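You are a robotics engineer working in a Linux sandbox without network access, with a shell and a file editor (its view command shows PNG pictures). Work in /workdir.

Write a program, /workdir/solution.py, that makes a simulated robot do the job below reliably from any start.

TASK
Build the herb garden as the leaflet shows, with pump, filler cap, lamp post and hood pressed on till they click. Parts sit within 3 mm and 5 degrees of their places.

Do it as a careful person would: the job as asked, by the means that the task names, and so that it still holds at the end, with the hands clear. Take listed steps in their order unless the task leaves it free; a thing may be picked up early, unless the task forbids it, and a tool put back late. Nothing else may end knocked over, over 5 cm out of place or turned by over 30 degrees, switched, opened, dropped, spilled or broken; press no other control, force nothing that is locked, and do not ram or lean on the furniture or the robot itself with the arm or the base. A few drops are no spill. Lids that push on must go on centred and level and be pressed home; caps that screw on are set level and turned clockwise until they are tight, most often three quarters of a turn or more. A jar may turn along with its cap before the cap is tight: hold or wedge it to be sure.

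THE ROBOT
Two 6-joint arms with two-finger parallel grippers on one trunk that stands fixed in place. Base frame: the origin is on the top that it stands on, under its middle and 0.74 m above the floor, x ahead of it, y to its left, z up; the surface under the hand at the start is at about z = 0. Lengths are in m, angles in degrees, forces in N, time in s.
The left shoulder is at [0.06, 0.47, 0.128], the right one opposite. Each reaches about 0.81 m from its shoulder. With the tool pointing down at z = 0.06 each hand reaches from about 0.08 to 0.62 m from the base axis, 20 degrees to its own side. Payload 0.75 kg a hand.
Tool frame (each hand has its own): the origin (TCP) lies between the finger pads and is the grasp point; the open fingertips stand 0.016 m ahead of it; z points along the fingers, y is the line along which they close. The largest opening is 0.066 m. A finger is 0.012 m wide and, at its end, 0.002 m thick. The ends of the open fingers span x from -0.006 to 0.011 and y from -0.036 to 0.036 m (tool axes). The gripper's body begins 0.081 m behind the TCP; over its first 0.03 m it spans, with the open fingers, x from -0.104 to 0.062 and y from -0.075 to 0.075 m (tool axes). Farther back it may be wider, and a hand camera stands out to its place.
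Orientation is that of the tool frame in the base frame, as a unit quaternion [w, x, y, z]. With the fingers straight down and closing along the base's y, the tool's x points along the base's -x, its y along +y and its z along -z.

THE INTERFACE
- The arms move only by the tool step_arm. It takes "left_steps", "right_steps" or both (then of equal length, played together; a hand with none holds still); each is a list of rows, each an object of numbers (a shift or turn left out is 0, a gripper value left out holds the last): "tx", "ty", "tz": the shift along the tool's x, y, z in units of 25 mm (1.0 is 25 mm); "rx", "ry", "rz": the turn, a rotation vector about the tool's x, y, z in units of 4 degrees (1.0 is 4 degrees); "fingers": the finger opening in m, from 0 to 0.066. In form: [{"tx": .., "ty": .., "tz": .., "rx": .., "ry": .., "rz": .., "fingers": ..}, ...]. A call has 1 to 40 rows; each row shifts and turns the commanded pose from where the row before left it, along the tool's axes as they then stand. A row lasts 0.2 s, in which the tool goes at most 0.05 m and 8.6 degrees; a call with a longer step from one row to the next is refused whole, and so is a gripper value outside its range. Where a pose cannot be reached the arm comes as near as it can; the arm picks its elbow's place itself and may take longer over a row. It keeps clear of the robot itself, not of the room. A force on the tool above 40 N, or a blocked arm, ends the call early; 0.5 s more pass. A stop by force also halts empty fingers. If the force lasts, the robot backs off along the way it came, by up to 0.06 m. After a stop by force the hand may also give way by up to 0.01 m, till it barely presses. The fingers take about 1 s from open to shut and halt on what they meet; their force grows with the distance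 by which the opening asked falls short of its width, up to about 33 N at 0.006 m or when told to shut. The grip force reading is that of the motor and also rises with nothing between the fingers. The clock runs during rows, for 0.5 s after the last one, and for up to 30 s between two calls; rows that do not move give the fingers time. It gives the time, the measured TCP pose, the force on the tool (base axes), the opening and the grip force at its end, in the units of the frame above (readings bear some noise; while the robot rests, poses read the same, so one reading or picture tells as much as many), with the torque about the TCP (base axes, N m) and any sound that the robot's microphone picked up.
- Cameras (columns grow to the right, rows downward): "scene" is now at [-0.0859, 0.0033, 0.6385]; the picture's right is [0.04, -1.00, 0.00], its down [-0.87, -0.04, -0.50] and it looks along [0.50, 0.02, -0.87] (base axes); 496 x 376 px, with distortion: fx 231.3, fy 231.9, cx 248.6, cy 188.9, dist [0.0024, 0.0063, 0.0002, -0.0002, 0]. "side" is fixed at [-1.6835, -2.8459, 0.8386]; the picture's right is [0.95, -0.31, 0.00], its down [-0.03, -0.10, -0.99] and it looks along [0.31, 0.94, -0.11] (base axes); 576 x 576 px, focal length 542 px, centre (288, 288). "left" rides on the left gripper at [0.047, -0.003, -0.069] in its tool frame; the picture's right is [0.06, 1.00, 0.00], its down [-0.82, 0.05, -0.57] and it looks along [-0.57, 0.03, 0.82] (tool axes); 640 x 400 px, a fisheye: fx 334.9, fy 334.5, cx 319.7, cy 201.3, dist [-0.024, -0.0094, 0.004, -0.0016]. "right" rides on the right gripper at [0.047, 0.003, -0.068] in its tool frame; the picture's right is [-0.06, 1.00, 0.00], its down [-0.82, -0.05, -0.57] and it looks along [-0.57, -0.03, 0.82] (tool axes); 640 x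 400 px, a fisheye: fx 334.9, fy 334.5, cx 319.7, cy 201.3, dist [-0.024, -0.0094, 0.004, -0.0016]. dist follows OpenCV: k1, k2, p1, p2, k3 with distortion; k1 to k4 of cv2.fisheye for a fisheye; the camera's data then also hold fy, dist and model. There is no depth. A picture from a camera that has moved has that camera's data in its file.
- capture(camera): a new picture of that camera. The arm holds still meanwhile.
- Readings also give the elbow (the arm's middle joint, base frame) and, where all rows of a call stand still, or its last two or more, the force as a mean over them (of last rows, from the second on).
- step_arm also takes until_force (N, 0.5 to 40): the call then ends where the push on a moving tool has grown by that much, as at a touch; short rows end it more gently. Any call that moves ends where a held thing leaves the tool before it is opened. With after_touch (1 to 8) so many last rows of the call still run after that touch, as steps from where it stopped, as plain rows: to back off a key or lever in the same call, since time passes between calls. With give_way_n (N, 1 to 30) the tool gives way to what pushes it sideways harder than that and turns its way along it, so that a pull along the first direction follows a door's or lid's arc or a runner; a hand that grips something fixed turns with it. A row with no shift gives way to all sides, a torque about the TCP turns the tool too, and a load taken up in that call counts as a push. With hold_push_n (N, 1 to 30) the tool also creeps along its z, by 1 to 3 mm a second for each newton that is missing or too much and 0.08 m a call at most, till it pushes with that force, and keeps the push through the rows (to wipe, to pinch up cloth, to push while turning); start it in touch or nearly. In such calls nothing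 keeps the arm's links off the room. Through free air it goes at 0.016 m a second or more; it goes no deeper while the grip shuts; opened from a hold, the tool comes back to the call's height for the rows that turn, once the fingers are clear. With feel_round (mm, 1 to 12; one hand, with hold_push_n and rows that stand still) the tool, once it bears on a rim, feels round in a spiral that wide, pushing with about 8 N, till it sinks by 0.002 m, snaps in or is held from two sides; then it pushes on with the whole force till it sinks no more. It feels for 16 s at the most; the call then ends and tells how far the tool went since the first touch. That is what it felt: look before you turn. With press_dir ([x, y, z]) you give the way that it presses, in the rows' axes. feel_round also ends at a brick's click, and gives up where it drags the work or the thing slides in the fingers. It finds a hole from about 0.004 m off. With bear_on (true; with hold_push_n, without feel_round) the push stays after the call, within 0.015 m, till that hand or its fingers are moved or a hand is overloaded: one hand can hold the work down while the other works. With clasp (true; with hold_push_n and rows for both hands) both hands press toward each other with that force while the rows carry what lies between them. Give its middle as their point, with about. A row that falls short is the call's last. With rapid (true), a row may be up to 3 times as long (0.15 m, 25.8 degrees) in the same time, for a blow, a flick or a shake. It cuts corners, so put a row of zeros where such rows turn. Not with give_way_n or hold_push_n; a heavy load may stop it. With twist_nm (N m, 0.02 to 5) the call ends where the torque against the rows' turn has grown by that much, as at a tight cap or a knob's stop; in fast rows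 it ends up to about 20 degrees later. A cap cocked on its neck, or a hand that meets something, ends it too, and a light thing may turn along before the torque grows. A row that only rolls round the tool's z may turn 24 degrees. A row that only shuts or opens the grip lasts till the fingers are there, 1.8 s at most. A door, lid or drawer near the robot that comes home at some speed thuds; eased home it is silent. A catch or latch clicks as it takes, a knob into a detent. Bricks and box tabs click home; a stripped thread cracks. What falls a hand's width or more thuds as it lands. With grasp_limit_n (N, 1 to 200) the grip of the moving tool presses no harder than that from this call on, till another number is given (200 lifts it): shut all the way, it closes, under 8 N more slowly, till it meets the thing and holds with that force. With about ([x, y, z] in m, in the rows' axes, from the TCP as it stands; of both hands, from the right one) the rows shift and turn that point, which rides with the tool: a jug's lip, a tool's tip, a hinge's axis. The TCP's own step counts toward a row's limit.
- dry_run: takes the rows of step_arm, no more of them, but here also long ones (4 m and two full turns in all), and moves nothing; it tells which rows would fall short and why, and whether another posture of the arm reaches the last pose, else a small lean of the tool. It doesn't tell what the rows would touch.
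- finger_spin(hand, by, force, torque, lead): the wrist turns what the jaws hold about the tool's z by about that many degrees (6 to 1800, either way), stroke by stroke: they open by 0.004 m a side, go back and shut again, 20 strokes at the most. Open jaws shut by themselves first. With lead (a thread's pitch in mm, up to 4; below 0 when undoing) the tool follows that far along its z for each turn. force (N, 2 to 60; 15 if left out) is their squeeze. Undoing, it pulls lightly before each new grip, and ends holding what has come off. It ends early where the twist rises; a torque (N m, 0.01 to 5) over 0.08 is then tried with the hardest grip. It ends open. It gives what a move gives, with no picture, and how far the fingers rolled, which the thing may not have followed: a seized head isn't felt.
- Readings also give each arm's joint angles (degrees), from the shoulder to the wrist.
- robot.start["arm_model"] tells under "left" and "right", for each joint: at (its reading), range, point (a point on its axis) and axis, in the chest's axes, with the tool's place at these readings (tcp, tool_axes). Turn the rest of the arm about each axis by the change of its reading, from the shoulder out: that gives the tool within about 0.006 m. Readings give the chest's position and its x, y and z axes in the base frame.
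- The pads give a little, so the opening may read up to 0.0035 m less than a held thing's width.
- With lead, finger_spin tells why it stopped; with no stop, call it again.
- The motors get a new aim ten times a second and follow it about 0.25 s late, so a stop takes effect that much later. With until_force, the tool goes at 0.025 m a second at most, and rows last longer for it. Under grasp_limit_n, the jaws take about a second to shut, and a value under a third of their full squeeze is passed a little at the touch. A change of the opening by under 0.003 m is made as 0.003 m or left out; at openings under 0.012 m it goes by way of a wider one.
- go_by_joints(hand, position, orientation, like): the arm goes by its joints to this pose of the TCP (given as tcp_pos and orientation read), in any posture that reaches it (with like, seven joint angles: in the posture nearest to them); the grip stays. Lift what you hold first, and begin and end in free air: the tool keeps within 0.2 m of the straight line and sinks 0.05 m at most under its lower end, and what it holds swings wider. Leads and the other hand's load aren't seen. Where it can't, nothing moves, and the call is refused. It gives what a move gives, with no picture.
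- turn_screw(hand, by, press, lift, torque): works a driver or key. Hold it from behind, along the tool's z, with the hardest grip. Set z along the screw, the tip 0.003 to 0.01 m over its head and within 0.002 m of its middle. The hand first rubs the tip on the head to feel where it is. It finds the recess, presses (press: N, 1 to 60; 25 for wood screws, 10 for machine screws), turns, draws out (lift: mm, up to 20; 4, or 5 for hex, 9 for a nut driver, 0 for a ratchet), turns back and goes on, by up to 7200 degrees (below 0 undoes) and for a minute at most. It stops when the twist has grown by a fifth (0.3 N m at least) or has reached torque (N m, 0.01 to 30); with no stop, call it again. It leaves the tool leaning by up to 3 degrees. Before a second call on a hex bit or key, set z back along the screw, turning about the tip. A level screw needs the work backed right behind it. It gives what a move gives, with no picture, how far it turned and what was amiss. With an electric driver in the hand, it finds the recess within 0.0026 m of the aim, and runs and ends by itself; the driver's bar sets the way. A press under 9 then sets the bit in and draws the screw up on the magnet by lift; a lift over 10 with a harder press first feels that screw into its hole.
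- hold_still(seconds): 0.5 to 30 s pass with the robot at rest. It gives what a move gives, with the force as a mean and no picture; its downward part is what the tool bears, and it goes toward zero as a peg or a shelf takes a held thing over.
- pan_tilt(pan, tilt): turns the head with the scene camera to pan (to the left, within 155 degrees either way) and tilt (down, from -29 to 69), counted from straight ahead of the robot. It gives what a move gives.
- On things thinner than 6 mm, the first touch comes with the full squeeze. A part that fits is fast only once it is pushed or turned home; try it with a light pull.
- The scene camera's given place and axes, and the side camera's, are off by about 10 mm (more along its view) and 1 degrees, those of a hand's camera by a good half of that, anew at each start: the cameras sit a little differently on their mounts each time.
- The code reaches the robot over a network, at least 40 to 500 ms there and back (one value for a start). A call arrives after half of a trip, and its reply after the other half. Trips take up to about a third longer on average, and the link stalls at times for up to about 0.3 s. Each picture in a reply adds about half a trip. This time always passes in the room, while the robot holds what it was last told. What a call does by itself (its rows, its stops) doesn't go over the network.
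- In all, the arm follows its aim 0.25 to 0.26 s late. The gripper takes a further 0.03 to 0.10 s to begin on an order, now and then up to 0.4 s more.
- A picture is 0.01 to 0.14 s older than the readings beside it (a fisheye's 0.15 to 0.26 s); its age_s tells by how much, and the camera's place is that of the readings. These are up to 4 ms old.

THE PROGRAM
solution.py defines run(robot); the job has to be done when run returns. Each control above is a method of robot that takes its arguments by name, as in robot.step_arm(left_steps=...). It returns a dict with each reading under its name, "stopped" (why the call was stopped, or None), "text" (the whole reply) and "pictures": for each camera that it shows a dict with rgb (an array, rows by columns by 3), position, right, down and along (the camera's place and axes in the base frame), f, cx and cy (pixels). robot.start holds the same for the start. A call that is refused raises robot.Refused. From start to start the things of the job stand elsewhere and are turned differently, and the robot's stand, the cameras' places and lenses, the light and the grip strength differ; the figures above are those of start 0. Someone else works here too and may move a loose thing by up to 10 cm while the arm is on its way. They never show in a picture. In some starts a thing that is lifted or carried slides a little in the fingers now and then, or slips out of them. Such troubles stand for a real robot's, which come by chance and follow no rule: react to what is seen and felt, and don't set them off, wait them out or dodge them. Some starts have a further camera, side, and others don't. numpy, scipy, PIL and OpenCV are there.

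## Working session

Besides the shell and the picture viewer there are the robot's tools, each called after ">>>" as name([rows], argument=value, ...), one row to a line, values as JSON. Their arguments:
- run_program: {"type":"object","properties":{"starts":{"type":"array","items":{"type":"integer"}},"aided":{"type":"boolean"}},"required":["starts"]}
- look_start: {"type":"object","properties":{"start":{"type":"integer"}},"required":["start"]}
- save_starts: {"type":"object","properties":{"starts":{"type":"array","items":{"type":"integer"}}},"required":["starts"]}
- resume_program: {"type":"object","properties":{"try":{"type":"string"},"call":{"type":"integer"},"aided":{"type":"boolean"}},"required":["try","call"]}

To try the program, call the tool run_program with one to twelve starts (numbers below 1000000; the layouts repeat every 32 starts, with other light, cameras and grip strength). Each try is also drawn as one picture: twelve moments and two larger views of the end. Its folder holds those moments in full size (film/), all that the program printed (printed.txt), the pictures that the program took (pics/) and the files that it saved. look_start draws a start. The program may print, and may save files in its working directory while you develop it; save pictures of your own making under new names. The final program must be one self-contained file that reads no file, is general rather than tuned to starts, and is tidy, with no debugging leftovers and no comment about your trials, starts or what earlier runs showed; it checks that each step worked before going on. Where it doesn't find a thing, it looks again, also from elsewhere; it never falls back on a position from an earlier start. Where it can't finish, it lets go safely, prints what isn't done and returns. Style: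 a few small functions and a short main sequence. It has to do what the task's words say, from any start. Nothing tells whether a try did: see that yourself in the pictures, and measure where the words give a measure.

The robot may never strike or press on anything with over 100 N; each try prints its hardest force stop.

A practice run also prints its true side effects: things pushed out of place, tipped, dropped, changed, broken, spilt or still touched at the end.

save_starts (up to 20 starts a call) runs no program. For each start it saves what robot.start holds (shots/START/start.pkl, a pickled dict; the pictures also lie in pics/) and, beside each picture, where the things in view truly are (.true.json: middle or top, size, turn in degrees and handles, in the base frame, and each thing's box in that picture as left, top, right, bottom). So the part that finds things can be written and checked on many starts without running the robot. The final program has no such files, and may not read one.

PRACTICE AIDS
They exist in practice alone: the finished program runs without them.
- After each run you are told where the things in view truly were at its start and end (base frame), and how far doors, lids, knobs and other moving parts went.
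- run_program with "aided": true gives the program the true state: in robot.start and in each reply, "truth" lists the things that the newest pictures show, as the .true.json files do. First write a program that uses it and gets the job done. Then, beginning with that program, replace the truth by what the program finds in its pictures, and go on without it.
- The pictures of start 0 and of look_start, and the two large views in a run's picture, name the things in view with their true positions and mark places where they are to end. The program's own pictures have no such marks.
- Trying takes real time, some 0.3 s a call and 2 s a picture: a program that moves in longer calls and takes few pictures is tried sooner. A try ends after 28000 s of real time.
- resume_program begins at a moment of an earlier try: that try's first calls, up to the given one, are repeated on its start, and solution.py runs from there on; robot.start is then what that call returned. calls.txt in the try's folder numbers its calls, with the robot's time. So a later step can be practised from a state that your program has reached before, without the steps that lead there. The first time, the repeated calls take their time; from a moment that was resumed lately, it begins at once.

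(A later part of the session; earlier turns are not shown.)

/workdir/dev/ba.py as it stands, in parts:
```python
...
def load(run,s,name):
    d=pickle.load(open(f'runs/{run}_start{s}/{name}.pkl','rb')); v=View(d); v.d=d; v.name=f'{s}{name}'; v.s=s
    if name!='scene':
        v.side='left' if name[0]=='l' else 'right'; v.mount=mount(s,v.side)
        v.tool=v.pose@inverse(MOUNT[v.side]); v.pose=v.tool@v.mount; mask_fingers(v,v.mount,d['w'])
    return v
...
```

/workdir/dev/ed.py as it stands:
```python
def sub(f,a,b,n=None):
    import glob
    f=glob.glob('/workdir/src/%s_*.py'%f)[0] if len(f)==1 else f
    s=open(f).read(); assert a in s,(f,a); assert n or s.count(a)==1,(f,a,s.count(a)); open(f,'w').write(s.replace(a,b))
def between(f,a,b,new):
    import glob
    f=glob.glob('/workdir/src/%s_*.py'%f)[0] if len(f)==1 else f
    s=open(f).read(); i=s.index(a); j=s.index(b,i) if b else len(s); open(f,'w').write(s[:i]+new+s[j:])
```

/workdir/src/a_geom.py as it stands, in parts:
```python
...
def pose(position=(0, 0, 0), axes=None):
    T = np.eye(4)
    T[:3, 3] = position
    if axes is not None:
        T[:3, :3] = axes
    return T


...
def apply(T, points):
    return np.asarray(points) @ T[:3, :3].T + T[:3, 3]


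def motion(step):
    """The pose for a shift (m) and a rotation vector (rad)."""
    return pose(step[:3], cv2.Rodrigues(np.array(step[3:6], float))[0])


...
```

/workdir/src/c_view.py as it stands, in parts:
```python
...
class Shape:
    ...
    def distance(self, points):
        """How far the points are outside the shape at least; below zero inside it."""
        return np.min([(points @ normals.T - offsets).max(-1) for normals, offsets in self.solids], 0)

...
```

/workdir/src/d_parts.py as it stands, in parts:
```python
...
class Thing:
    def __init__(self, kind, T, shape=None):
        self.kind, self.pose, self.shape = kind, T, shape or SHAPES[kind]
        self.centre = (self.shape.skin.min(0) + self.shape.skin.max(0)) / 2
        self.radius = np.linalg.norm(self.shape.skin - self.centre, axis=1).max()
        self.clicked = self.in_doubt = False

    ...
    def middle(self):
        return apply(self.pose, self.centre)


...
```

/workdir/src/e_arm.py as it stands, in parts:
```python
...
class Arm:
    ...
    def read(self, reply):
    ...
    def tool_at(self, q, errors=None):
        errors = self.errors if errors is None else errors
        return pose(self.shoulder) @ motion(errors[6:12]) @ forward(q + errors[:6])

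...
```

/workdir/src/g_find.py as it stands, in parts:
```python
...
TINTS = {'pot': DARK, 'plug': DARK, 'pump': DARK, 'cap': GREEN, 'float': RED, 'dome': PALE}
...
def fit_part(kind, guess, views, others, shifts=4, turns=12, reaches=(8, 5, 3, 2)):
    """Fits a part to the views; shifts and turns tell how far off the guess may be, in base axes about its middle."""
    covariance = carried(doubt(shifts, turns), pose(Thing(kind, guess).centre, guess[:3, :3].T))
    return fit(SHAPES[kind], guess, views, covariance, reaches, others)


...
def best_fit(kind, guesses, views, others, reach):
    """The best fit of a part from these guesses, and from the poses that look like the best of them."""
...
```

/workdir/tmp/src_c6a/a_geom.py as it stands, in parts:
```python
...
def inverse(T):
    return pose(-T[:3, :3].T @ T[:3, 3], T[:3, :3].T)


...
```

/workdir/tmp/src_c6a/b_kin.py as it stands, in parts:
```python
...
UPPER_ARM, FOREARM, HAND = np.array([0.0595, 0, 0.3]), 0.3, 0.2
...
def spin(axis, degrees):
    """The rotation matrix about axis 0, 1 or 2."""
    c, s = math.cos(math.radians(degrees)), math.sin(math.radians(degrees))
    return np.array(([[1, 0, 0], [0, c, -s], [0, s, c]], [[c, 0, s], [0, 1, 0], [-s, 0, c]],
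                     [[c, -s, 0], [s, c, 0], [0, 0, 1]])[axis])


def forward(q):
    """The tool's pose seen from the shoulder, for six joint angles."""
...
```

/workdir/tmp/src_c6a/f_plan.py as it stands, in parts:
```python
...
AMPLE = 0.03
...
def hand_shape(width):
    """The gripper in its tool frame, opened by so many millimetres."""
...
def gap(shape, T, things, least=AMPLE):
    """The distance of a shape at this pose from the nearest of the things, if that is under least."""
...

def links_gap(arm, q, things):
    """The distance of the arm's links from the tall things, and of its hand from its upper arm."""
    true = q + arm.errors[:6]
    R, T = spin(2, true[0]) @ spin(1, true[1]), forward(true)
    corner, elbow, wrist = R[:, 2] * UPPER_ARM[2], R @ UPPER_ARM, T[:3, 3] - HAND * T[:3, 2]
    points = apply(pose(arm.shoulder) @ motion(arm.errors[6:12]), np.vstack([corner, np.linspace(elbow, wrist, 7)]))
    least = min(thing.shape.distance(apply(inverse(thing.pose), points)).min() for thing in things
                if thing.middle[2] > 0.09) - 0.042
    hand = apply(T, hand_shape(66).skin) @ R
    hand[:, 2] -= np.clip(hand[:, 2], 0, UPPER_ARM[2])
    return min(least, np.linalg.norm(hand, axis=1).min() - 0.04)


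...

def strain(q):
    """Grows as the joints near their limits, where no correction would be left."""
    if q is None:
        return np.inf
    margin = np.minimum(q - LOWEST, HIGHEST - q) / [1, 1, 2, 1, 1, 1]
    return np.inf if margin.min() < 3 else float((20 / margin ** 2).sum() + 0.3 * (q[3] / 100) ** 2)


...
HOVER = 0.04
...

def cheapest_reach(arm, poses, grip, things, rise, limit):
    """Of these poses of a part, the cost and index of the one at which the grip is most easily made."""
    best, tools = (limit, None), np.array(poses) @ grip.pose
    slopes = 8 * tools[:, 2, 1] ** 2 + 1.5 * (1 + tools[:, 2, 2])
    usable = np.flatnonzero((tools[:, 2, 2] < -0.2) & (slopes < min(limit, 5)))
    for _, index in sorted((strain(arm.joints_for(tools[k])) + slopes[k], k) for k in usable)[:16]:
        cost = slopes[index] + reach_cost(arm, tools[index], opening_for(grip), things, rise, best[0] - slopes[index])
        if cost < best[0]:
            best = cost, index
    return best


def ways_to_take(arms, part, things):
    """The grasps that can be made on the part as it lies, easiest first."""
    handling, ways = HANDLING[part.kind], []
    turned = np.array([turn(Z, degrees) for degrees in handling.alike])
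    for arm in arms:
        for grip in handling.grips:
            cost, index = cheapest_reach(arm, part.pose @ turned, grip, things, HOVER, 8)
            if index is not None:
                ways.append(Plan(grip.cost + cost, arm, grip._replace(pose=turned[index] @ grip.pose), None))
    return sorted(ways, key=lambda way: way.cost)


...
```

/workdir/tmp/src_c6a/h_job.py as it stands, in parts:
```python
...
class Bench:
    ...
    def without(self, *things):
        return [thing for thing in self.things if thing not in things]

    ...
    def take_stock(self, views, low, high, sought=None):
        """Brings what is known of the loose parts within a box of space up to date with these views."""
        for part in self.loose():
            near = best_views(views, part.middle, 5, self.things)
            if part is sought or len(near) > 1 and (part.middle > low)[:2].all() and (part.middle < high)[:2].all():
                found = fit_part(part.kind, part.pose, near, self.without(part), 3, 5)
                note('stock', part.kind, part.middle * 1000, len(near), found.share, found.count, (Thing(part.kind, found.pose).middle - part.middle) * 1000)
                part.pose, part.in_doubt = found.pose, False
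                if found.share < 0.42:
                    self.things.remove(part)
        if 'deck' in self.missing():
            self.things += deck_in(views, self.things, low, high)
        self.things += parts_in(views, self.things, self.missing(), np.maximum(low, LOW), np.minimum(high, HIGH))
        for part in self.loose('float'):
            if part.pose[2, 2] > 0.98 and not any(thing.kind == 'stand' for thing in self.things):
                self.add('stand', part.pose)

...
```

```bash
cd /workdir; cat src/i_work.py; cat dev/head.py dev/aid.py dev/x5.py dev/build.sh dev/ed.py dev/p7.py dev/seg dev/lg
```

```text
# ---------------------------------------------------------------- handling

# A seat: the part's place on its base (mm), how far it goes in (mm), the force that makes it click,
# and the heights (mm) from which it may be let go where the fingers cannot follow it all the way.
Seat = namedtuple('Seat', 'kind base place depth force drops')
SEATS = ([Seat('pump', 'tank', (16, 0, 6), 4, 30, (0,)), Seat('float', 'tank', (-43, 0, 6), 23, 0, (0,)),
          Seat('deck', 'tank', (0, 0, 67), 28, 0, (0,)), Seat('cap', 'deck', (0, 0, 23), 11, 30, (0,))]
         + [Seat('pot', 'deck', (0, y, -28), 40, 0, (1, 4, 8)) for y in HOLES]
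         + [Seat('plug', 'deck', (0, y, -24), 47, 0, (3, 8, 14)) for y in HOLES]
         + [Seat('dome', 'deck', (0, y, 12), 20, 0, (0,)) for y in HOLES[::-1]]
         + [Seat('post', 'tank', (76, 0, 50), 25, 30, (0,)), Seat('hood', 'post', (0, 0, 235), 16, 30, (0,))])
NUDGES = np.array([(0, 0), (0, 0), (0, 1), (0, -1), (1, 0), (-1, 0), (0, 2), (0, -2)]) / 1000


def seat_poses(bench, seat):
    place = bench.the(seat.base).pose @ pose(np.array(seat.place) / 1000)
    return [place @ turn(Z, degrees) for degrees in HANDLING[seat.kind].alike]


def off_seat(bench, seat, part):
    """How far a part is from its seat: sideways and upward in metres, and turned in degrees."""
    poses = seat_poses(bench, seat)
    offset = part.middle - apply(poses[0], part.centre)
    twist = 0 if len(poses) > 2 else min(angle(T[:3, 0], part.pose[:3, 0]) for T in poses)
    return np.hypot(*offset[:2]), offset[2], max(twist, angle(poses[0][:3, 2], part.pose[:3, 2]))


def part_in(bench, seat):
    """The part that sits in this seat, or None."""
    for part in bench.loose(seat.kind):
        aside, up, turned = off_seat(bench, seat, part)
        near = aside < (0.0024 if part.kind == 'dome' else 0.004) and abs(up) < 0.004 and turned < 5
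        if part.clicked or near and not part.in_doubt:
            return part
    return None


def see_part(bench, arm, part):
    """Looks at a part from close by and corrects its pose; tells whether it is where it was thought to be."""
    view, others = arm.look(), bench.without(part)
    found = fit_part(part.kind, part.pose, [view], others, (3, 3, 1.5), (2, 2, 4), (12, 8, 5, 3, 2))
    note('see', part.kind, found.share, found.count, (Thing(part.kind, found.pose).middle - part.middle) * 1000)
    part.in_doubt = found.share < 0.42 or found.count < 25
    if not part.in_doubt:
        part.pose = found.pose
    return not part.in_doubt


def see_load(arm, view):
    """Corrects how the part sits in the fingers."""
    part = arm.load
    covariance = carried(doubt([2.5, 0.7, 2.5], [2, 6, 2]), inverse(arm.held))
    found = fit(part.shape, part.pose, [view], covariance, (12, 8, 5, 3, 2))
    if found.share < 0.55:
        wide = carried(doubt([5, 0.7, 5], [3, 15, 3]), inverse(arm.held))
        found = max(found, fit_from_afar(part.shape, part.pose, view, wide, 2000), key=merit)
    note('load', part.kind, found.share, found.count, mm(inverse(arm.tool) @ found.pose @ inverse(arm.held)))
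    if found.share > 0.4:
        part.pose, arm.held = found.pose, inverse(arm.tool) @ found.pose
    return found.share > 0.4 and arm.has_hold()


def see_base(bench, base, view):
    """Corrects the pose of all that is built so far from the part that the next one goes on."""
    found = fit_part(base.kind, base.pose, [view], bench.without(base), (2, 2, 0.5), (0.1, 0.1, 0.5), (12, 8, 5, 3, 2))
    note('base', base.kind, found.share, found.count, mm(inverse(base.pose) @ found.pose))
    if found.share > 0.5 and found.count > 11:
        change = found.pose @ inverse(base.pose)
        for thing in bench.built:
            thing.pose = change @ thing.pose


def lower(arm, T, stride=0.015):
    """Goes straight down to a pose in short legs; tells whether nothing was in the way."""
    heights = np.linspace(arm.short_of(T), 0, 2 + int(abs(arm.short_of(T)) / stride))[1:]
    for height in heights:
        arm.glide(shift(z=height) @ T, free=False)
        note('lower', height * 1000, miss(arm, T), arm.force, arm.stopped)
        if arm.stopped or arm.short_of(T) - height > 0.0055:
            return False
    return True


def rise(arm, height):
    """Goes straight up, as far as it can."""
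    for part in (1, 0.7, 0.4):
        path = arm.line(arm.tool, shift(z=part * height) @ arm.tool)
        if path:
            return arm.follow(path, 0.012)
    return None


def take(bench, plan, part):
    arm, grip = plan.arm, plan.grip
    bench.call_on(arm)
    arm.fingers(opening_for(grip))
    bench.move(arm, arm.joints_for(shift(z=HOVER) @ part.pose @ grip.pose))
    if not see_part(bench, arm, part):
        raise Trouble('the %s is not where it was' % part.kind)
    T, part.in_doubt = part.pose @ grip.pose, True
    arm.glide(shift(z=0.022) @ T)
    arm.settle(shift(z=0.022) @ T, height=0.004)
    if not lower(arm, T, 0.012):
        rise(arm, HOVER)
        raise Trouble('the fingers met something at the %s' % part.kind)
    arm.settle(T, tries=3)
    arm.fingers(0, HANDLING[part.kind].force)
    note('gripped', arm.width * 1000, grip.width * 1000, miss(arm, T))
    arm.grip = grip
    if not arm.has_hold() or arm.width > grip.width + 0.003:
        let_go(arm)
        raise Trouble('the %s was not gripped well' % part.kind)
    arm.load, arm.held = part, inverse(arm.tool) @ part.pose
    arm.held[1, 3] -= (arm.held @ grip.pose)[1, 3]
    rise(arm, HOVER)
    if arm.stopped or not arm.has_hold():
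        raise Trouble('the %s did not come along' % part.kind)


def aim_for(bench, arm, goals, height):
    """The tool's pose that brings the part, as it now sits in the fingers, to the handiest of the goals."""
    as_held = arm.grip._replace(pose=inverse(arm.held))
    nearest = sorted(goals, key=lambda T: -np.trace(T[:3, :3].T @ arm.load.pose[:3, :3]))
    for some in (nearest[:1], nearest):
        index = cheapest_reach(arm, some, as_held, bench.without(arm.load), height, 30)[1]
        if index is not None:
            return some[index] @ as_held.pose
    return nearest[0] @ as_held.pose


def let_go(arm):
    arm.fingers(opening_for(arm.grip))
    arm.load = None
    rise(arm, HOVER)


def press_home(arm, T, force):
    """Presses harder and harder till there is a click; tells whether there was."""
    clicks = arm.clicks
    for push in np.linspace(force / 5, force, 5):
        arm.press(T, push)
        note('press', push, miss(arm, T), arm.force, arm.stopped, arm.clicks - clicks)
        if arm.clicks > clicks or arm.stopped:
            break
    arm.press(T, 0)
    return arm.clicks > clicks


def line_up(bench, arm, seat, drop, nudge):
    """Brings the held part to just over its seat by sight; gives the tool's pose with the part let down."""
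    above = seat.depth / 1000 - drop + 0.005
    for tries in (2, 5):
        view = arm.look()
        if not see_load(arm, view):
            raise Trouble('the %s has shifted in the fingers' % seat.kind)
        see_base(bench, bench.the(seat.base), view)
        T = aim_for(bench, arm, [shift(*nudge, drop) @ goal for goal in seat_poses(bench, seat)], above)
        arm.glide(shift(z=above) @ T)
        arm.settle(shift(z=above) @ T, 0.0006, 0.002, tries)
        note('above', miss(arm, T))
    return T


def put_in(bench, plan, seat, drop):
    """Brings the held part over its seat, lines it up and lowers it in; where it lands on a rim it tries beside."""
    arm, part, depth = plan.arm, plan.arm.load, seat.depth / 1000 - drop
    bench.move(arm, arm.joints_for(shift(z=depth + 0.02) @ plan.goal @ inverse(arm.held)))
    clicks = arm.clicks
    for nudge in NUDGES:
        T = line_up(bench, arm, seat, drop, nudge)
        down = lower(arm, shift(z=max(0, depth - 0.008)) @ T, 0.007) and lower(arm, T)
        if down or seat.force and arm.short_of(T) < depth / 2:
            break
        rise(arm, depth + 0.017 - arm.short_of(T))
    else:
        raise Trouble('the %s does not go in' % part.kind)
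    if not arm.has_hold():
        raise Trouble('the %s slipped out' % part.kind)
    if seat.force and arm.clicks == clicks:
        press_home(arm, T, seat.force)
    part.clicked = bool(seat.force) and arm.clicks > clicks
    let_go(arm)
    part.pose = shift(z=-drop) @ T @ arm.held
    see_part(bench, arm, part)


def push_home(bench, seat, part):
    """Presses on top of a part that sits in its seat, with the fingertips."""
    top = apply(part.pose, part.shape.skin[:, 2].max() * Z)
    poses = [pose(top) @ turn(Z, bearing) @ turn(Y, lean) @ DOWN @ pose(-TIP)
             for lean in both_ways(0, 15, 30, 40, 50) for bearing in ROUND[::2]]
    reaches = [(*cheapest_reach(arm, poses, Grip(np.eye(4), 0.028, 0), bench.without(part), HOVER, 12), arm) for arm in bench.arms]
    _, index, arm = min(reaches, key=lambda reach: reach[0])
    if index is None:
        raise Trouble('the %s cannot be reached' % part.kind)
    bench.call_on(arm)
    arm.fingers(0.04)
    bench.move(arm, arm.joints_for(shift(z=HOVER) @ poses[index]))
    if not see_part(bench, arm, part):
        raise Trouble('the %s is not where it was' % part.kind)
    T = pose(apply(part.pose, part.shape.skin[:, 2].max() * Z) - top) @ poses[index]
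    arm.fingers(0)
    arm.glide(shift(z=0.01) @ T)
    arm.settle(shift(z=0.01) @ T)
    clicks = arm.clicks
    lower(arm, T)
    press_home(arm, T, seat.force + 4)
    part.clicked = arm.clicks > clicks
    rise(arm, HOVER)
    arm.fingers(0.04)
    see_part(bench, arm, part)


def set_down(bench, plan):
    """Sets the held part down at the plan's goal."""
    arm, part = plan.arm, plan.arm.load
    bench.move(arm, arm.joints_for(shift(z=0.03) @ plan.goal @ inverse(arm.held)))
    see_load(arm, arm.look())
    T = aim_for(bench, arm, [plan.goal], 0.03)
    arm.glide(shift(z=0.02) @ T)
    if lower(arm, T, 0.01):
        arm.settle(shift(z=-0.001) @ T, 0.003, 0.002, 2)
    let_go(arm)
    see_part(bench, arm, part)


def work_on(bench, seat):
    """Does the next thing that brings a part nearer to this seat."""
    goals = seat_poses(bench, seat)
    parts = sorted(bench.loose(seat.kind), key=lambda part: np.linalg.norm(part.middle - goals[0][:3, 3]) - part.pose[2, 2])
    if not parts:
        return bench.look_everywhere()
    parts = [part for part in parts if np.linalg.norm(part.pose[:3, 3] - goals[0][:3, 3]) < 0.035] or parts
    for part in parts:
        ways = ways_to_take(bench.arms, part, bench.without(part))
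        for drop in np.array(seat.drops) / 1000:
            plan = plan_move(ways, [shift(z=drop) @ T for T in goals], bench.without(part), seat.depth / 1000 + 0.02 - drop)
            if plan:
                note('=====', seat.kind, seat.place[1], 'drop', drop, 'from', part.middle * 1000, 'tilt', angle(part.pose[:3, 2], Z), plan.arm.side, plan.cost, 'leans', angle((part.pose @ plan.grip.pose)[:3, 2], -Z), angle((plan.goal @ plan.grip.pose)[:3, 2], -Z))
                take(bench, plan, part)
                return put_in(bench, plan, seat, drop)
    goals = [shift(z=seat.drops[-1] / 1000) @ T for T in goals]
    neighbours = [(gap(other.shape, other.pose, parts), other) for other in bench.loose() if other not in parts]
    for part in parts + [other for room, other in sorted(neighbours, key=lambda item: item[0]) if room < AMPLE]:
        things = bench.without(part)
        plan = plan_rest(ways_to_take(bench.arms, part, things), part, things, goals if part in parts else [])
        if plan:
            note('===== rest', part.kind, 'from', part.middle * 1000, 'tilt', angle(part.pose[:3, 2], Z), plan.arm.side, plan.cost, 'tilt', angle(plan.goal[:3, 2], Z), plan.goal[:3, 3] * 1000, 'leans', angle((part.pose @ plan.grip.pose)[:3, 2], -Z), angle((plan.goal @ plan.grip.pose)[:3, 2], -Z))
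            take(bench, plan, part)
            return set_down(bench, plan)
    parts[0].in_doubt = True
    raise Trouble('the %s cannot be reached' % seat.kind)


import pickle, time, os, traceback
np.set_printoptions(precision=2, suppress=True, linewidth=220)
def mm(T): return step_of(T)*[1000,1000,1000,57.3,57.3,57.3]
class Logged:
    def __init__(s, robot):
        s._r=robot; s.start=robot.start; s.Refused=robot.Refused; s.n=0; s.cap=950; s.last=robot.start; s.truth=robot.start.get('truth')
    def __getattr__(s, name):
        f=getattr(s._r,name)
        def call(**kw):
            if s.n>=s.cap: raise RuntimeError('call cap')
            r=f(**kw); s.n+=1
            if r.get('truth'): s.truth=r['truth']
            if name!='capture':
                s.last=r; extra=r['text'].split('head pan, tilt:')[-1].split('\n',1)[1:]
                extra=[l for l in (extra[0].split('\n') if extra else []) if not l.startswith(('hardest press','stops so far'))]
                if extra: log('   >>',name,{k:v for k,v in kw.items() if 'steps' not in k},' | '.join(extra))
            return r
        return call
ROBOT=None
def log(*a):
    with open('log.txt','a') as f: print('%4d %6.1f'%(ROBOT.n,ROBOT.last['t']),*a,file=f)
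_look=Arm.capture
def _logged_look(self):
    v=_look(self); v.n=ROBOT.n
    with open('views.pkl','ab') as f: pickle.dump(dict(n=ROBOT.n,side=self.side,q=self.q,errors=self.errors,width=self.width,truth=ROBOT.truth,load=self.load and self.load.kind,held=self.held,things=[(t.kind,t.pose) for t in BENCH.things if t.kind in SHAPES] if BENCH else []),f)
    return v
Arm.capture=_logged_look
BENCH=None
class _P(pickle.Pickler):
    def persistent_id(s,o):
        if o is ROBOT: return 'robot'
        if isinstance(o,type) and o.__name__ in globals() and globals()[o.__name__] is o and o.__module__==Arm.__module__: return ('c',o.__name__)
        if isinstance(o,Shape):
            for k,v in SHAPES.items():
                if v is o: return ('s',k)
class _U(pickle.Unpickler):
    def persistent_load(s,p): return ROBOT if p=='robot' else globals()[p[1]] if p[0]=='c' else SHAPES[p[1]]
def checkpoint(name,*extra):
    with open('ck_%s.pkl'%name,'wb') as f: _P(f).dump((ROBOT.n,BENCH,extra))
    log('CHECKPOINT',name)
def restore(path):
    global BENCH
    ROBOT.n,BENCH,extra=_U(open(path,'rb')).load(); return (BENCH,)+extra
def truth_of(name): return [t for t in ROBOT.truth if t['name']==name]
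def note(*a): log(*[round(float(x),2) if isinstance(x,(float,np.floating)) else (x[:60] if isinstance(x,str) else x) for x in a])
KINDS={'level float':'float','pot deck':'deck','net pot':'pot','seed plug':'plug','seedling dome':'dome','water pump':'pump','filler cap':'cap','lamp post':'post','lamp hood':'hood'}
HALF={'float':44,'deck':17,'pot':25.5,'plug':29,'dome':20,'pump':23,'cap':7,'post':125,'hood':11}
def true_pose(t):
    k=KINDS[t['name']]
    T=pose(t['centre'])@turn(Z,t['yaw'])@turn(X,t['tilt'])
    if k in('pump','deck'): T=T@turn(Z,90)
    return k,T@shift(z=-HALF[k]/1000)
def aided_bench(robot):
    global ROBOT,BENCH
    ROBOT=Logged(robot); BENCH=b=Bench(ROBOT)
    f=truth_of('level float')[0]['centre']
    b.tank=b.add('tank',shift(f[0]-0.1553,f[1]-0.300,BOARD_TOP))
    b.board=b.add('board',b.tank.pose@shift(0.0902,-0.0053,-BOARD_TOP)); b.add('leaflet',shift(0.52,b.tank.pose[1,3],0))
    for t in ROBOT.truth: b.add(*true_pose(t))
    b.add('post',shift(0.2195,b.tank.pose[1,3]-0.275,0.028)@turn(Y,90))
    return b
def say_truth(part,label=''):
    c=[(np.linalg.norm(np.array(t['centre'])-part.middle),t) for t in ROBOT.truth if KINDS.get(t['name'])==part.kind]
    if c:
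        t=min(c,key=lambda x:x[0])[1]; log('   truth',label,part.kind,'rel tank',(np.array(t['centre'])-BENCH.tank.pose[:3,3])*1000,'foot',(t['foot_top_z'][0]-BOARD_TOP)*1000,'yaw',t['yaw'],'tilt',t['tilt'],'belief-truth',(apply(part.pose,[0,0,HALF[part.kind]/1000])-t['centre'])*1000)
def miss(arm,T): return (apply(arm.tool,TIP)-apply(T,TIP))*1000
def review(b,seat):
    for p in b.loose(seat.kind):
        o=off_seat(b,seat,p)
        if o[0]<0.03: note('off seat',p.kind,o[0]*1000,o[1]*1000,o[2],p.clicked)
def say_parts(b):
    for p in b.loose(): log('   part',p.kind,p.middle*1000,'tilt %.0f'%angle(p.pose[:3,2],Z),'yaw %.0f'%heading(p.pose[:3,0]))
    log('MISSING',b.missing())
def go(b,first):
    try:
        for i in range(first,len(SEATS)):
            if not fill(b,SEATS[i]): log('GAVE UP',i,SEATS[i].kind); break
            checkpoint('s%d'%i)
        else: log('DONE')
        stand_back(b)
    except Exception: log(traceback.format_exc())
    log('cpu %.0f'%time.process_time())
def fresh(robot):
    global ROBOT,BENCH
    ROBOT=Logged(robot); BENCH=b=Bench(ROBOT)
    try: b.survey()
    except Exception: return log(traceback.format_exc())
    say_parts(b); checkpoint('s-1'); go(b,0)
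def resumed(robot,run,i):
    global ROBOT,BENCH
    ROBOT=Logged(robot); b,=restore('/workdir/runs/%s/ck_s%d.pkl'%(run,i))
    for a in b.arms: a.read(robot.start)
    if run.startswith('016') and i>11:
        n=ROBOT.n; old,=restore('/workdir/runs/%s/ck_s11.pkl'%run); BENCH=b; ROBOT.n=n
        for t,o in zip(b.built,old.built): t.pose=o.pose
        for t in b.built: t.pose=frame(t.pose[:3,3],t.pose[:3,2],t.pose[:3,1])
    ROBOT.cap=ROBOT.n+45*(17-i)+60
    go(b,i+1)
run=fresh
#!/bin/bash
cd /workdir; cat src/[a-z]_*.py "$@" > solution.py; python -m py_compile solution.py && wc -l solution.py
def sub(f,a,b,n=None):
    import glob
    f=glob.glob('/workdir/src/%s_*.py'%f)[0] if len(f)==1 else f
    s=open(f).read(); assert a in s,(f,a); assert n or s.count(a)==1,(f,a,s.count(a)); open(f,'w').write(s.replace(a,b))
def between(f,a,b,new):
    import glob
    f=glob.glob('/workdir/src/%s_*.py'%f)[0] if len(f)==1 else f
    s=open(f).read(); i=s.index(a); j=s.index(b,i) if b else len(s); open(f,'w').write(s[:i]+new+s[j:])
# offline plan test on true layouts
exec(open('/workdir/dev/off.py').read()); exec(open('/workdir/dev/aid.py').read())
def take(b,plan,part):
    arm=plan.arm; b.call_on(arm); arm.width=opening_for(plan.grip); b.move(arm,arm.joints_for(shift(z=HOVER)@part.pose@plan.grip.pose)); arm.load=part; arm.held=inverse(plan.grip.pose); arm.width=plan.grip.width
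def fin(b,arm,goal,h,drop):
    b.move(arm,arm.joints_for(shift(z=h)@goal@inverse(arm.held))); arm.load.pose=shift(z=-drop)@goal; arm.load=None; arm.width=min(OPEN,arm.width+0.012); arm.q=arm.joints_for(shift(z=HOVER)@goal@inverse(arm.held)) if arm.joints_for(shift(z=HOVER)@goal@inverse(arm.held)) is not None else arm.q
def put_in(b,plan,seat,drop): fin(b,plan.arm,plan.goal,seat.depth/1000-drop+0.02,drop)
def set_down(b,plan): fin(b,plan.arm,plan.goal,0.03,0)
def follow(s,path,*a,**k): s.q=path[-1]
Arm.follow=follow
HOODS={1:(0.3,-0.42,110),5:(0.36,-0.42,-140),8:(0.42,-0.42,-140),10:(0.45,-0.37,-105),11:(0.345,-0.39,-80),16:(0.33,-0.39,-100),17:(0.45,-0.40,-95),18:(0.42,-0.43,-60),20:(0.3,-0.41,-70),21:(0.31,-0.41,-53),28:(0.47,-0.4,-90),29:(0.345,-0.4,-90),31:(0.3,-0.41,-60)}
for s in map(int,sys.argv[1:]):
    truth=json.load(open(glob.glob(f'/workdir/shots/{s}/pics/*scene.true.json')[0])); truth=truth if isinstance(truth,list) else truth['things']
    b=Bench(Fake(s)); f=[t for t in truth if t['name']=='level float'][0]['centre']
    tank=b.add('tank',shift(f[0]-0.1553,f[1]-0.300,BOARD_TOP)); b.built=[tank]
    b.add('board',tank.pose@shift(0.0902,-0.0053,-BOARD_TOP)); b.add('leaflet',shift(0.52,tank.pose[1,3],0))
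    for t in truth:
        if 'lamp' not in t['name']: b.add(*true_pose(t))
    b.add('stand',b.the('float').pose)
    b.add('post',shift(0.2195,tank.pose[1,3]-0.275,0.028)@turn(Y,90))
    x,y,yaw=HOODS.get(s,(0.345,-0.40+tank.pose[1,3],90)); b.add('hood',shift(x,y,0.018)@turn(Z,yaw)@shift(0.076))
    out=[]; t0=time.process_time()
    def note(*a):
        if a[0]=='route': out.append('r%.0f/%d'%(a[1]*1000,a[2]))
        elif 'rest' in a[0]: out.append('rest-%s(%.0f>%.0f)'%(a[1],a[5],a[9]))
        elif a[10]>4: out.append('%s cost %.1f'%(a[1],a[10]))
    for seat in SEATS:
        for k in range(4):
            try: work_on(b,seat)
            except Trouble as e:
                out.append('!!'+str(e)); 
                for a in b.arms: a.load=None
                break
            except Exception as e: out.append('!!'+repr(e)); break
            p=part_in(b,seat)
            if p: b.built.append(p); break
        else: out.append('!!loop '+seat.kind)
        if out and out[-1].startswith('!!'): break
    print(s,b.missing(),'%.0fs'%(time.process_time()-t0),*out,flush=True)
#!/bin/bash
# seg RUN from to [grep -v]
awk -v a=$2 -v b=$3 '$1>=a && $1<=b' /workdir/runs/$1/log.txt | grep -v "${4:-XXXX}" | sed 's/^ *\([0-9]*\) *[0-9.]* /\1 /; s/  */ /g; s/ None//; s/\[ /[/g; s/ \]/]/g' | cut -c1-${5:-190}
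#!/bin/bash
# lg run [grep -v pattern]
cat /workdir/runs/$1*/log.txt | grep -v "${2:-XXXX}" | sed 's/Seat(kind=//; s/, depth.*drops=([0-9, ]*))//; s/  */ /g; s/ None//' | cut -c1-${3:-170}
```

View /workdir/start0/pics/000_scene.png

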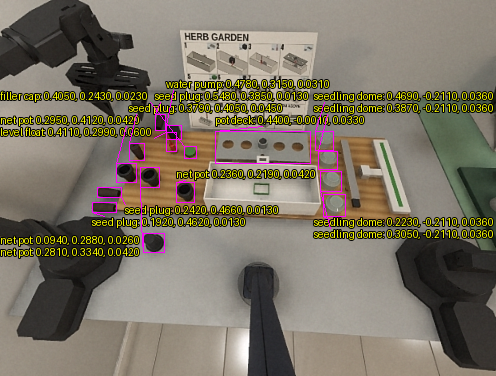

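```bash
cd /workdir; ls runs; ls runs/017_start36; cat dev/off.py; cat dev/u9.py | head -60
```

```text
003_start0
004_start0
004_start16
004_start4
005_start0
005_start16
005_start4
006_start4
007_start21
007_start4
008_start21
009_start21
009_start28
009_start4
009_start8
010_start4
011_start4
012_start21
012_start4
013_start21
014_start21
015_start21
016_start32
016_start36
016_start40
016_start42
016_start49
016_start52
016_start53
016_start60
017_start36
018_start4
019_start4
calls.txt
ck_s16.pkl
ck_s17.pkl
film
film.png
log.txt
pics
printed.txt
solution.py
views.pkl
import pickle,glob,sys,time,copy,json
for _f in sorted(glob.glob('/workdir/src/[a-z]_*.py')): exec(compile(open(_f).read(),_f,'exec'))
np.set_printoptions(precision=2,suppress=True,linewidth=220)
class Fake:
    def __init__(s,n): s.start=pickle.load(open(f'/workdir/shots/{n%32}/start.pkl','rb'))
def mm(T): return step_of(T)*[1000,1000,1000,57.3,57.3,57.3]
def draw(view,things,scale=1.0,label='',crop=None,gamma=0.75,others=()):
    im=(np.clip(view.image/255,0,1)**gamma*255).astype(np.uint8)[:,:,::-1]; im=cv2.resize(im,None,fx=scale,fy=scale,interpolation=cv2.INTER_CUBIC); U=np.zeros((0,2))
    for t in things:
        P=apply(t.pose,edges_in_sight(t.shape,t.pose,view,[o for o in others if o is not t])[0]); u=(view.project(P)+.5)*scale-.5
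        if not len(U): U=u
        for x in u: im[max(0,int(round(x[1]))):int(round(x[1]))+1+(scale>1.4),max(0,int(round(x[0]))):int(round(x[0]))+1+(scale>1.4)]=(255,0,255)
    if crop:
        c=U.mean(0).astype(int) if len(U) else np.array([0,0]); im=cv2.copyMakeBorder(im,crop,crop,crop,crop,0)[c[1]+crop//2:c[1]+crop//2+crop,c[0]+crop//2:c[0]+crop//2+crop]
    im=im[::-1,::-1].copy() if view.fisheye else im.copy()
    cv2.putText(im,label,(5,18),0,0.55,(0,255,255),2); return im
def sheet(ims,cols,out='/workdir/tmp/a.png'):
    h=max(i.shape[0] for i in ims); w=max(i.shape[1] for i in ims); ims=[cv2.copyMakeBorder(i,0,h-i.shape[0],0,w-i.shape[1],0) for i in ims]
    while len(ims)%cols: ims.append(ims[0]*0)
    cv2.imwrite(out,np.vstack([np.hstack(ims[i:i+cols]) for i in range(0,len(ims),cols)]))
from PIL import Image
def picture(run,n,cam):
    d=json.load(open(f'{run}/pics/{n:03d}_{cam}.json')); d['rgb']=np.array(Image.open(f'{run}/pics/{n:03d}_{cam}.png').convert('RGB')); return d
def looks(run):
    """all hand views of a run, placed with the arm errors known then"""
    run=glob.glob(f'/workdir/runs/{run}*')[0]; s=int(run.split('start')[1]); out={}
    with open(run+'/views.pkl','rb') as f:
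        while True:
            try: d=pickle.load(f)
            except EOFError: break
            d['run']=run; d['start']=s; out[d['n']]=d
    for side in ('left','right'):
        files=[int(f.split('/')[-1].split('_')[0]) for f in glob.glob(f'{run}/pics/*_{side}.png')]; files=sorted(k for k in files if k); mine=[d for d in out.values() if d['side']==side]
        for d,k in zip(mine[::-1],files[::-1]): d['pic']=k
    return out
def view_of(d,errors=None):
    a=Arm(Fake(d['start']),d['side']); a.q=d['q']; a.errors=d['errors'] if errors is None else errors; a.width=d['width']
    v=a.placed(View(picture(d['run'],d['pic'],d['side']))); v.arm=a; v.things=[Thing(k,T) for k,T in d['things']]; v.d=d; return v
def load_ck(path):
    class U(pickle.Unpickler):
        def persistent_load(s,p): return None if p=='robot' else globals()[p[1]] if p[0]=='c' else SHAPES[p[1]]
    return U(open(glob.glob('/workdir/runs/'+path)[0],'rb')).load()[1]
def note(*a): pass
exec(open('/workdir/dev/off.py').read())
import re
D=pickle.load(open('/workdir/runs/019_start4/dry.pkl','rb')); a=Arm(Fake(4),'left')
bad=np.array(['short' in t for q,t in D]); Q=np.array([q for q,t in D]); short=np.array([float(re.search(r'short by ([\d.]+)',t).group(1)) if 'short' in t else 0 for q,t in D])
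def dense(S):
    return S.skin
def boxpts(x0,x1,y0,y1,z0,z1):
    g=np.stack(np.meshgrid(np.linspace(x0,x1,9),np.linspace(y0,y1,15),np.linspace(z0,z1,5)),-1).reshape(-1,3); return g/1000
T=np.array([forward(q) for q in Q])
def dist(P,R,H,R2=70,H2=165):
    W=(np.einsum('nij,kj->nki',T[:,:3,:3],P)+T[:,None,:3,3])*1000+[0,0,128]; r=np.hypot(W[...,0],W[...,1])
    f=lambda R,H:np.hypot(np.maximum(r-R,0),np.maximum(W[...,2]-H,0))+np.minimum(np.maximum(r-R,W[...,2]-H),0)
    return np.minimum(f(R,H),f(R2,H2)).min(1)
ok=~(bad&(np.hypot(T[:,0,3],T[:,1,3])>0.24))
for name,P in (('mine',hand_shape(40).skin),('open',hand_shape(66).skin),('box',np.vstack([hand_shape(40).skin,boxpts(-36,36,-75,75,-115,-56)])),('box2',np.vstack([hand_shape(40).skin,boxpts(-36,36,-75,75,-115,-70)]))):
  for R in (105,112):
    for H in (80,95,110):
      for R2 in (60,75,85):
        d=dist(P,R,H,R2); best=min((int((bad&ok&(d>t)).sum()+(~bad&(d<=t)).sum()),t) for t in range(-10,30))
        if best[0]<42: print(name,R,H,R2,best,'max bad',np.sort(d[bad&ok])[-5:].round(),'good lost at that',(d[~bad]<np.sort(d[bad&ok])[-3]).sum(),d[[9,14]].round())
print('----')
e4=load_ck('012_start4/ck_s*1.pkl').arms[0].errors[:6]; e40=load_ck('016_start40/ck_s-1.pkl').arms[0].errors[:6]; print(e4,e40)
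for nm,e in (('nominal',0*e4),('start4',e4),('start40',e40)):
    T=np.array([forward(q+e) for q in Q])
    for R,H in ((108,80),(112,75),(112,80),(112,85),(116,80)):
        d=dist(hand_shape(40).skin,R,H,60); print(nm,R,H,min((int((bad&ok&(d>t)).sum()+(~bad&(d<=t)).sum()),t) for t in range(-10,30)),np.sort(d[bad&ok])[-5:].round(),d[5:10].round())
```

```bash
cd /workdir; python dev/u9.py | tail -20; grep -n "plug" runs/016_start40/log.txt | grep -v "stock\|cand" | head -20 | cut -c1-200
```

```text
mine 112 80 60 (35, -1) max bad [ 3.  4.  6.  6. 15.] good lost at that 60 [-1. -1.]
box2 112 80 60 (39, -2) max bad [ 3.  3.  4.  6. 12.] good lost at that 60 [-4. -4.]
----
14:  69  156.9    part plug [376.16 344.34  45.92] tilt 1 yaw 3
15:  69  156.9    part plug [345.58 469.28  13.98] tilt 88 yaw -178
16:  69  156.9    part plug [143.57 353.85  12.66] tilt 87 yaw 120
17:  69  156.9    part plug [138.64 232.63  11.67] tilt 86 yaw -91
215: 332  709.6 ===== plug -118 drop 0.01 from [377.27 343.51  47.37] tilt 2.17 left 1.71 leans 21.89 24.03
216: 335  718.2 see plug 0.83 112 [-2.    0.34 -3.09]
220: 343  735.5 load plug 0.7 86 [-1.24 -0.01  0.73  0.04 -1.45  0.11]
223: 345  737.9 load plug 0.72 85 [-0.01 -0.04 -0.04  0.05  0.22  0.07]
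231: 359  759.8 see plug 0.87 70 [-0.74  0.5  -0.03]
232: 359  759.8 off seat plug 0.89 -0.03 0.92 False
234: 359  759.8 ===== plug -56 drop 0.01 from [139.65 234.06  12.75] tilt 86.13 left 3.13 leans 41.23 44.96
236: 364  794.7 see plug 0.64 118 [-0.18  0.55  0.48]
241: 376  829.6 load plug 0.88 86 [ 0.51 -0.26  0.94 -0.39 -2.92  0.78]
244: 379  833.3 load plug 0.81 86 [-0.03 -0.04  0.05  0.1  -0.07 -0.04]
252: 389  848.9 see plug 0.75 68 [-0.07 -1.55 -2.08]
253: 389  848.9 off seat plug 1.56 -2.08 2.76 False
255: 389  848.9 ===== plug 56 drop 0.01 from [144.09 354.36  13.05] tilt 85.2 left 4.08 leans 40.26 45.02
257: 391  859.9 see plug 0.45 113 [-1.98  0.84  0.6 ]
259: 399  871.8 TROUBLE the fingers met something at the plug
261: 412  893.3 look_for plug 6 []Traceback (most recent call last):
  File "/workdir/dev/u9.py", line 22, in <module>
    e4=load_ck('012_start4/ck_s*1.pkl').arms[0].errors[:6]; e40=load_ck('016_start40/ck_s-1.pkl').arms[0].errors[:6]; print(e4,e40)
       ~~~~~~~^^^^^^^^^^^^^^^^^^^^^^^^^
  File "<string>", line 42, in load_ck
IndexError: list index out of range
```

```bash
cd /workdir; ls runs/012_start4 runs/011_start4 runs/010_start4 runs/009_start4| head -60; cat dev/p8.py | head -20
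```

```text
runs/009_start4:
calls.txt
ck_cal.pkl
film
film.png
log.txt
pics
printed.txt
solution.py
views.pkl

runs/010_start4:
D.pkl
calls.txt
film
film.png
log.txt
pics
printed.txt
solution.py

runs/011_start4:
D.pkl
calls.txt
film
film.png
log.txt
pics
printed.txt
solution.py

runs/012_start4:
calls.txt
ck_cal.pkl
film
film.png
log.txt
pics
printed.txt
solution.py
views.pkl
src=open('/workdir/dev/p7.py').read()
head,tail=src.split("HOODS=")
exec(head)
_route=route
def route(arm,goal,things):
    try: return _route(arm,goal,things)
    except Trouble:
        pickle.dump((arm.side,arm.q,goal,arm.width,arm.load and arm.load.kind,arm.held,[(t.kind,t.pose) for t in things if t.kind!='fixed']),open('/workdir/tmp/route%d.pkl'%s,'wb'))
        print(arm.load and arm.load.kind,arm.q,goal)
        for q in np.linspace(arm.q,goal,12):
            T=arm.tool_at(q); r=[(gap(hand_shape(66),T,[t]),'h',t.kind,t.middle) for t in things]+([(gap(arm.load.shape,T@arm.held,[t]),'l',t.kind,t.middle) for t in things] if arm.load else [])
            print(T[:3,3]*1000,'links %.3f'%links_gap(arm,q,things),min(r,key=lambda x:x[0]))
        raise
exec("HOODS="+tail)
```

```bash
cd /workdir; sed -i "s#012_start4/ck_s\*1.pkl#012_start4/ck_cal.pkl#" dev/u9.py; python dev/u9.py 2>&1| tail -20
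```

```text
mine 112 80 60 (35, -1) max bad [ 3.  4.  6.  6. 15.] good lost at that 60 [-1. -1.]
box2 112 80 60 (39, -2) max bad [ 3.  3.  4.  6. 12.] good lost at that 60 [-4. -4.]
----
[ 1.91 -0.64  0.58 -5.33 -1.67 -1.86] [ 1.31 -0.49  0.34 -1.4  -0.83  1.72]
nominal 108 80 (40, 2) [ 7.  7.  7.  8. 16.] [12. 11.  7.  5.  3.]
nominal 112 75 (36, 1) [ 4.  4.  6. 11. 20.] [10.  7.  6.  2.  1.]
nominal 112 80 (35, -1) [ 3.  4.  6.  6. 15.] [ 8.  7.  3.  1. -1.]
nominal 112 85 (40, -2) [ 2.  2.  3.  4. 10.] [ 7.  6.  2.  1. -1.]
nominal 116 80 (33, -3) [-1.  0.  2.  6. 14.] [ 5.  3.  2. -2. -3.]
start4 108 80 (58, -3) [ 8.  8.  9.  9. 16.] [ 5.  3. -1. -1. -4.]
start4 112 75 (59, -4) [ 6.  7.  9. 12. 12.] [ 2.  0. -1. -5. -5.]
start4 112 80 (58, -6) [ 5.  6.  7.  8. 12.] [ 1. -1. -2. -5. -8.]
start4 112 85 (59, -4) [ 4.  5.  5.  6. 12.] [ 0. -1. -5. -5. -8.]
start4 116 80 (58, -10) [3. 3. 5. 7. 8.] [-2. -4. -5. -9. -9.]
start40 108 80 (42, 2) [ 7.  7.  7.  8. 15.] [10.  8.  4.  2.  1.]
start40 112 75 (38, 1) [ 3.  4.  4.  9. 19.] [ 8.  5.  3. -0. -2.]
start40 112 80 (38, -1) [ 3.  4.  4.  5. 14.] [ 6.  4.  2. -0. -3.]
start40 112 85 (42, -2) [2. 2. 3. 4. 9.] [ 5.  3. -0. -2. -3.]
start40 116 80 (39, -4) [-1. -0. -0.  3. 13.] [ 2.  0. -1. -4. -6.]
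```

```bash
cd /workdir; cp -r src tmp/src_c7a; python - <<'E'
exec(open('dev/ed.py').read())
between('f','def links_gap','def strain','''def links_gap(arm, q, things, hand):
    """The distance of the arm's links from the tall things, and of its hand from its own upper arm and foot."""
    true = q + arm.errors[:6]
    R, T = spin(2, true[0]) @ spin(1, true[1]), forward(true)
    corner, elbow, wrist = R[:, 2] * UPPER_ARM[2], R @ UPPER_ARM, T[:3, 3] - HAND * T[:3, 2]
    points = apply(pose(arm.shoulder) @ motion(arm.errors[6:12]), np.vstack([corner, np.linspace(elbow, wrist, 7)]))
    links = min(thing.shape.distance(apply(inverse(thing.pose), points)).min() for thing in things
                if thing.middle[2] > 0.09) - 0.042
    x, y, z = apply(forward(q), hand.skin).T
    foot = np.maximum(np.hypot(x, y) - 0.117, z + 0.043).min()
    skin = apply(T, hand.skin) @ R
    skin[:, 2] -= np.clip(skin[:, 2], 0, UPPER_ARM[2])
    return min(links, foot, np.linalg.norm(skin, axis=1).min() - 0.04)


def room_at(arm, q, things, width, loaded=True):
    T, hand = arm.tool_at(q), hand_shape(round(1000 * width))
    least = gap(hand, T, things, links_gap(arm, q, things, hand))
    if loaded and arm.load:
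        least = gap(arm.load.shape, T @ arm.held, things, least)
    return min(least, AMPLE)


''')
sub('f','''def cheapest_reach(arm, poses, grip, things, rise, limit):
    """Of these poses of a part, the cost and index of the one at which the grip is most easily made."""
    best, tools = (limit, None), np.array(poses) @ grip.pose
    slopes = 8 * tools[:, 2, 1] ** 2 + 1.5 * (1 + tools[:, 2, 2])
''','''def cheapest_reach(arm, poses, grip, things, rise, limit, tried=()):
    """Of these poses of a part, the cost and index of the one at which the grip is most easily made.

    Poses of the tool that were tried in vain count as harder."""
    best, tools = (limit, None), np.array(poses) @ grip.pose
    slopes = 8 * tools[:, 2, 1] ** 2 + 1.5 * (1 + tools[:, 2, 2])
    for T in tried:
        slopes += 1.5 * (np.abs((tools - T) * [1, 1, 1, 20]).max((1, 2)) < 0.3)
''')
sub('f','things, HOVER, 8)','things, HOVER, 8, part.tried)')
sub('d','self.clicked = self.in_doubt = False','self.clicked, self.in_doubt, self.tried = False, False, []')
sub('i','''    T, part.in_doubt = part.pose @ grip.pose, True
''','''    T, part.in_doubt = part.pose @ grip.pose, True
    part.tried.append(T)
''')
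sub('h','''                found = fit_part(part.kind, part.pose, near, self.without(part), 3, 5)
''','''                found = fit_part(part.kind, part.pose, near, self.without(part), 3, 5)
                if near and found.share < 0.68 and part.kind in TINTS:
                    other = best_fit(part.kind, [found.pose], near, self.without(part), 9)
                    found = other if other.share > found.share + 0.05 and other.count > found.count / 2 else found
''')
E
(time python dev/p7.py 0 8 4 2) 2>&1 | cut -c1-400 &
(time python dev/p7.py 1 3 5 6) 2>&1 | cut -c1-400; wait
```

```text
1 [] 31s rest-pump(90>90) rest-pump(90>0) r12/5 r12/6 r12/4 r12/6
3 [] 29s rest-pump(90>90) rest-pump(90>0) r12/2 pot cost 5.0 r12/6
5 [] 35s rest-pump(90>0) r12/4 rest-pot(180>78) r12/5 r12/5 pot cost 4.6 r12/1 r12/1 r12/5
6 [] 33s rest-pump(90>0) rest-pot(180>78) pot cost 4.6 r12/4 r12/6

real	2m10.164s
user	2m8.794s
sys	0m0.072s
0 [] 26s rest-pump(90>90) rest-pump(90>0) r12/5 r12/4 r12/4 rest-pot(180>78) pot cost 5.2 plug cost 5.1 plug cost 4.1 !!the plug cannot be reached
8 [] 35s rest-pump(90>90) rest-pump(90>0) r12/2 r12/4 r12/4 plug cost 5.2 r12/4 rest-plug(86>0) rest-dome(126>90) post cost 4.2 r12/5
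4 [] 37s rest-pump(90>90) rest-pump(90>0) r12/5 r12/4 r12/3 r12/6
2 [] 37s rest-pump(90>90) rest-pump(90>0) r12/2 r12/6

real	2m17.455s
user	2m16.387s
sys	0m0.092s
```

```bash
cd /workdir; grep -n "TROUBLE" runs/016_*/log.txt | awk -F'TROUBLE' '{split($1,a,":"); print a[1], $2}' | sort | uniq -c | sort -k2,2 -k1,1nr | head -50; grep -n -B8 -A3 "deck$\|out of reach" runs/016_start36/log.txt | cut -c1-200 | head -70
```

```text
      9 runs/016_start32/log.txt  the plug is not where it was
      5 runs/016_start32/log.txt  the fingers met something at the plug
      9 runs/016_start36/log.txt  the post cannot be reached
      1 runs/016_start36/log.txt  out of reach
      1 runs/016_start36/log.txt  the fingers met something at the deck
      8 runs/016_start40/log.txt  the fingers met something at the plug
      2 runs/016_start40/log.txt  the plug is not where it was
      1 runs/016_start40/log.txt  the pot is not where it was
      1 runs/016_start40/log.txt  the pump did not come along
      1 runs/016_start49/log.txt  the post did not come along
     19 runs/016_start53/log.txt  there is no place for the post
      1 runs/016_start53/log.txt  the left arm was stopped on its way
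      1 runs/016_start53/log.txt  the post does not go in
19-  69  147.6 MISSING []
20-  69  147.6 CHECKPOINT s-1
21-  69  147.6 ===== rest pump from [449.69 242.38  31.79] tilt 91.64 left 5.51 tilt 90.0 [546.61 462.14  15.5 ] leans 28.36 30.0
22-  72  185.5 see pump 0.98 124 [-1.78 -0.88 -0.38]
23-  74  189.1 lower 10.58 [-0.58  1.12 10.6 ] [-0.5 -1.8  1.2] None
24-  75  190.7 lower 0.0 [-1.89 -0.28 -1.23] [-1.5 -0.4  0.8] None
25-  78  194.7 gripped 39.0 40.0 [ 0.01 -0.11  0.09]
26-  82  210.6 load pump 1.0 88 [-1.62 -0.12  2.35 -0.44  4.25 -0.04]
27:  82  210.6 TROUBLE out of reach
28-  84  212.5 load pump 1.0 88 [-0.08  0.05  0.13  0.24  0.13 -0.04]
29-  84  212.5 route 0.01 4
30-  88  236.1 load pump 0.98 87 [ 0.01  0.27 -0.57  1.02  0.51  0.37]
--
91- 192  449.8 lower 0.0 [ 0.18 -0.5   1.92] [ 0.6 -0.6  2. ] None
92- 195  453.2 see float 0.81 108 [-0.11 -0.87 -0.39]
93- 195  453.2 off seat float 0.88 -0.39 0.2 False
94- 195  453.2 CHECKPOINT s1
95- 195  453.2 ===== deck 0 drop 0.0 from [446.37  -7.66  32.4 ] tilt 0.07 right 0.91 leans 15.07 15.15
96- 199  465.9 see deck 0.89 149 [ 0.05 -0.37 -0.26]
97- 201  469.4 lower 10.68 [-0.    1.22 10.85] [1.3 0.9 2.4] None
98- 202  471.0 lower 0.0 [1.29 3.13 8.87] [3.4 4.2 0.5] None
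99: 203  473.3 TROUBLE the fingers met something at the deck
100- 216  495.8 stock deck [446.42  -8.03  32.14] 5 0.97 1355 [0.29 0.25 0.1 ]
101- 216  495.8 look_for deck 6 []
102- 216  495.8 ===== deck 0 drop 0.0 from [446.71  -7.78  32.24] tilt 0.27 right 0.92 leans 15.03 15.15
```

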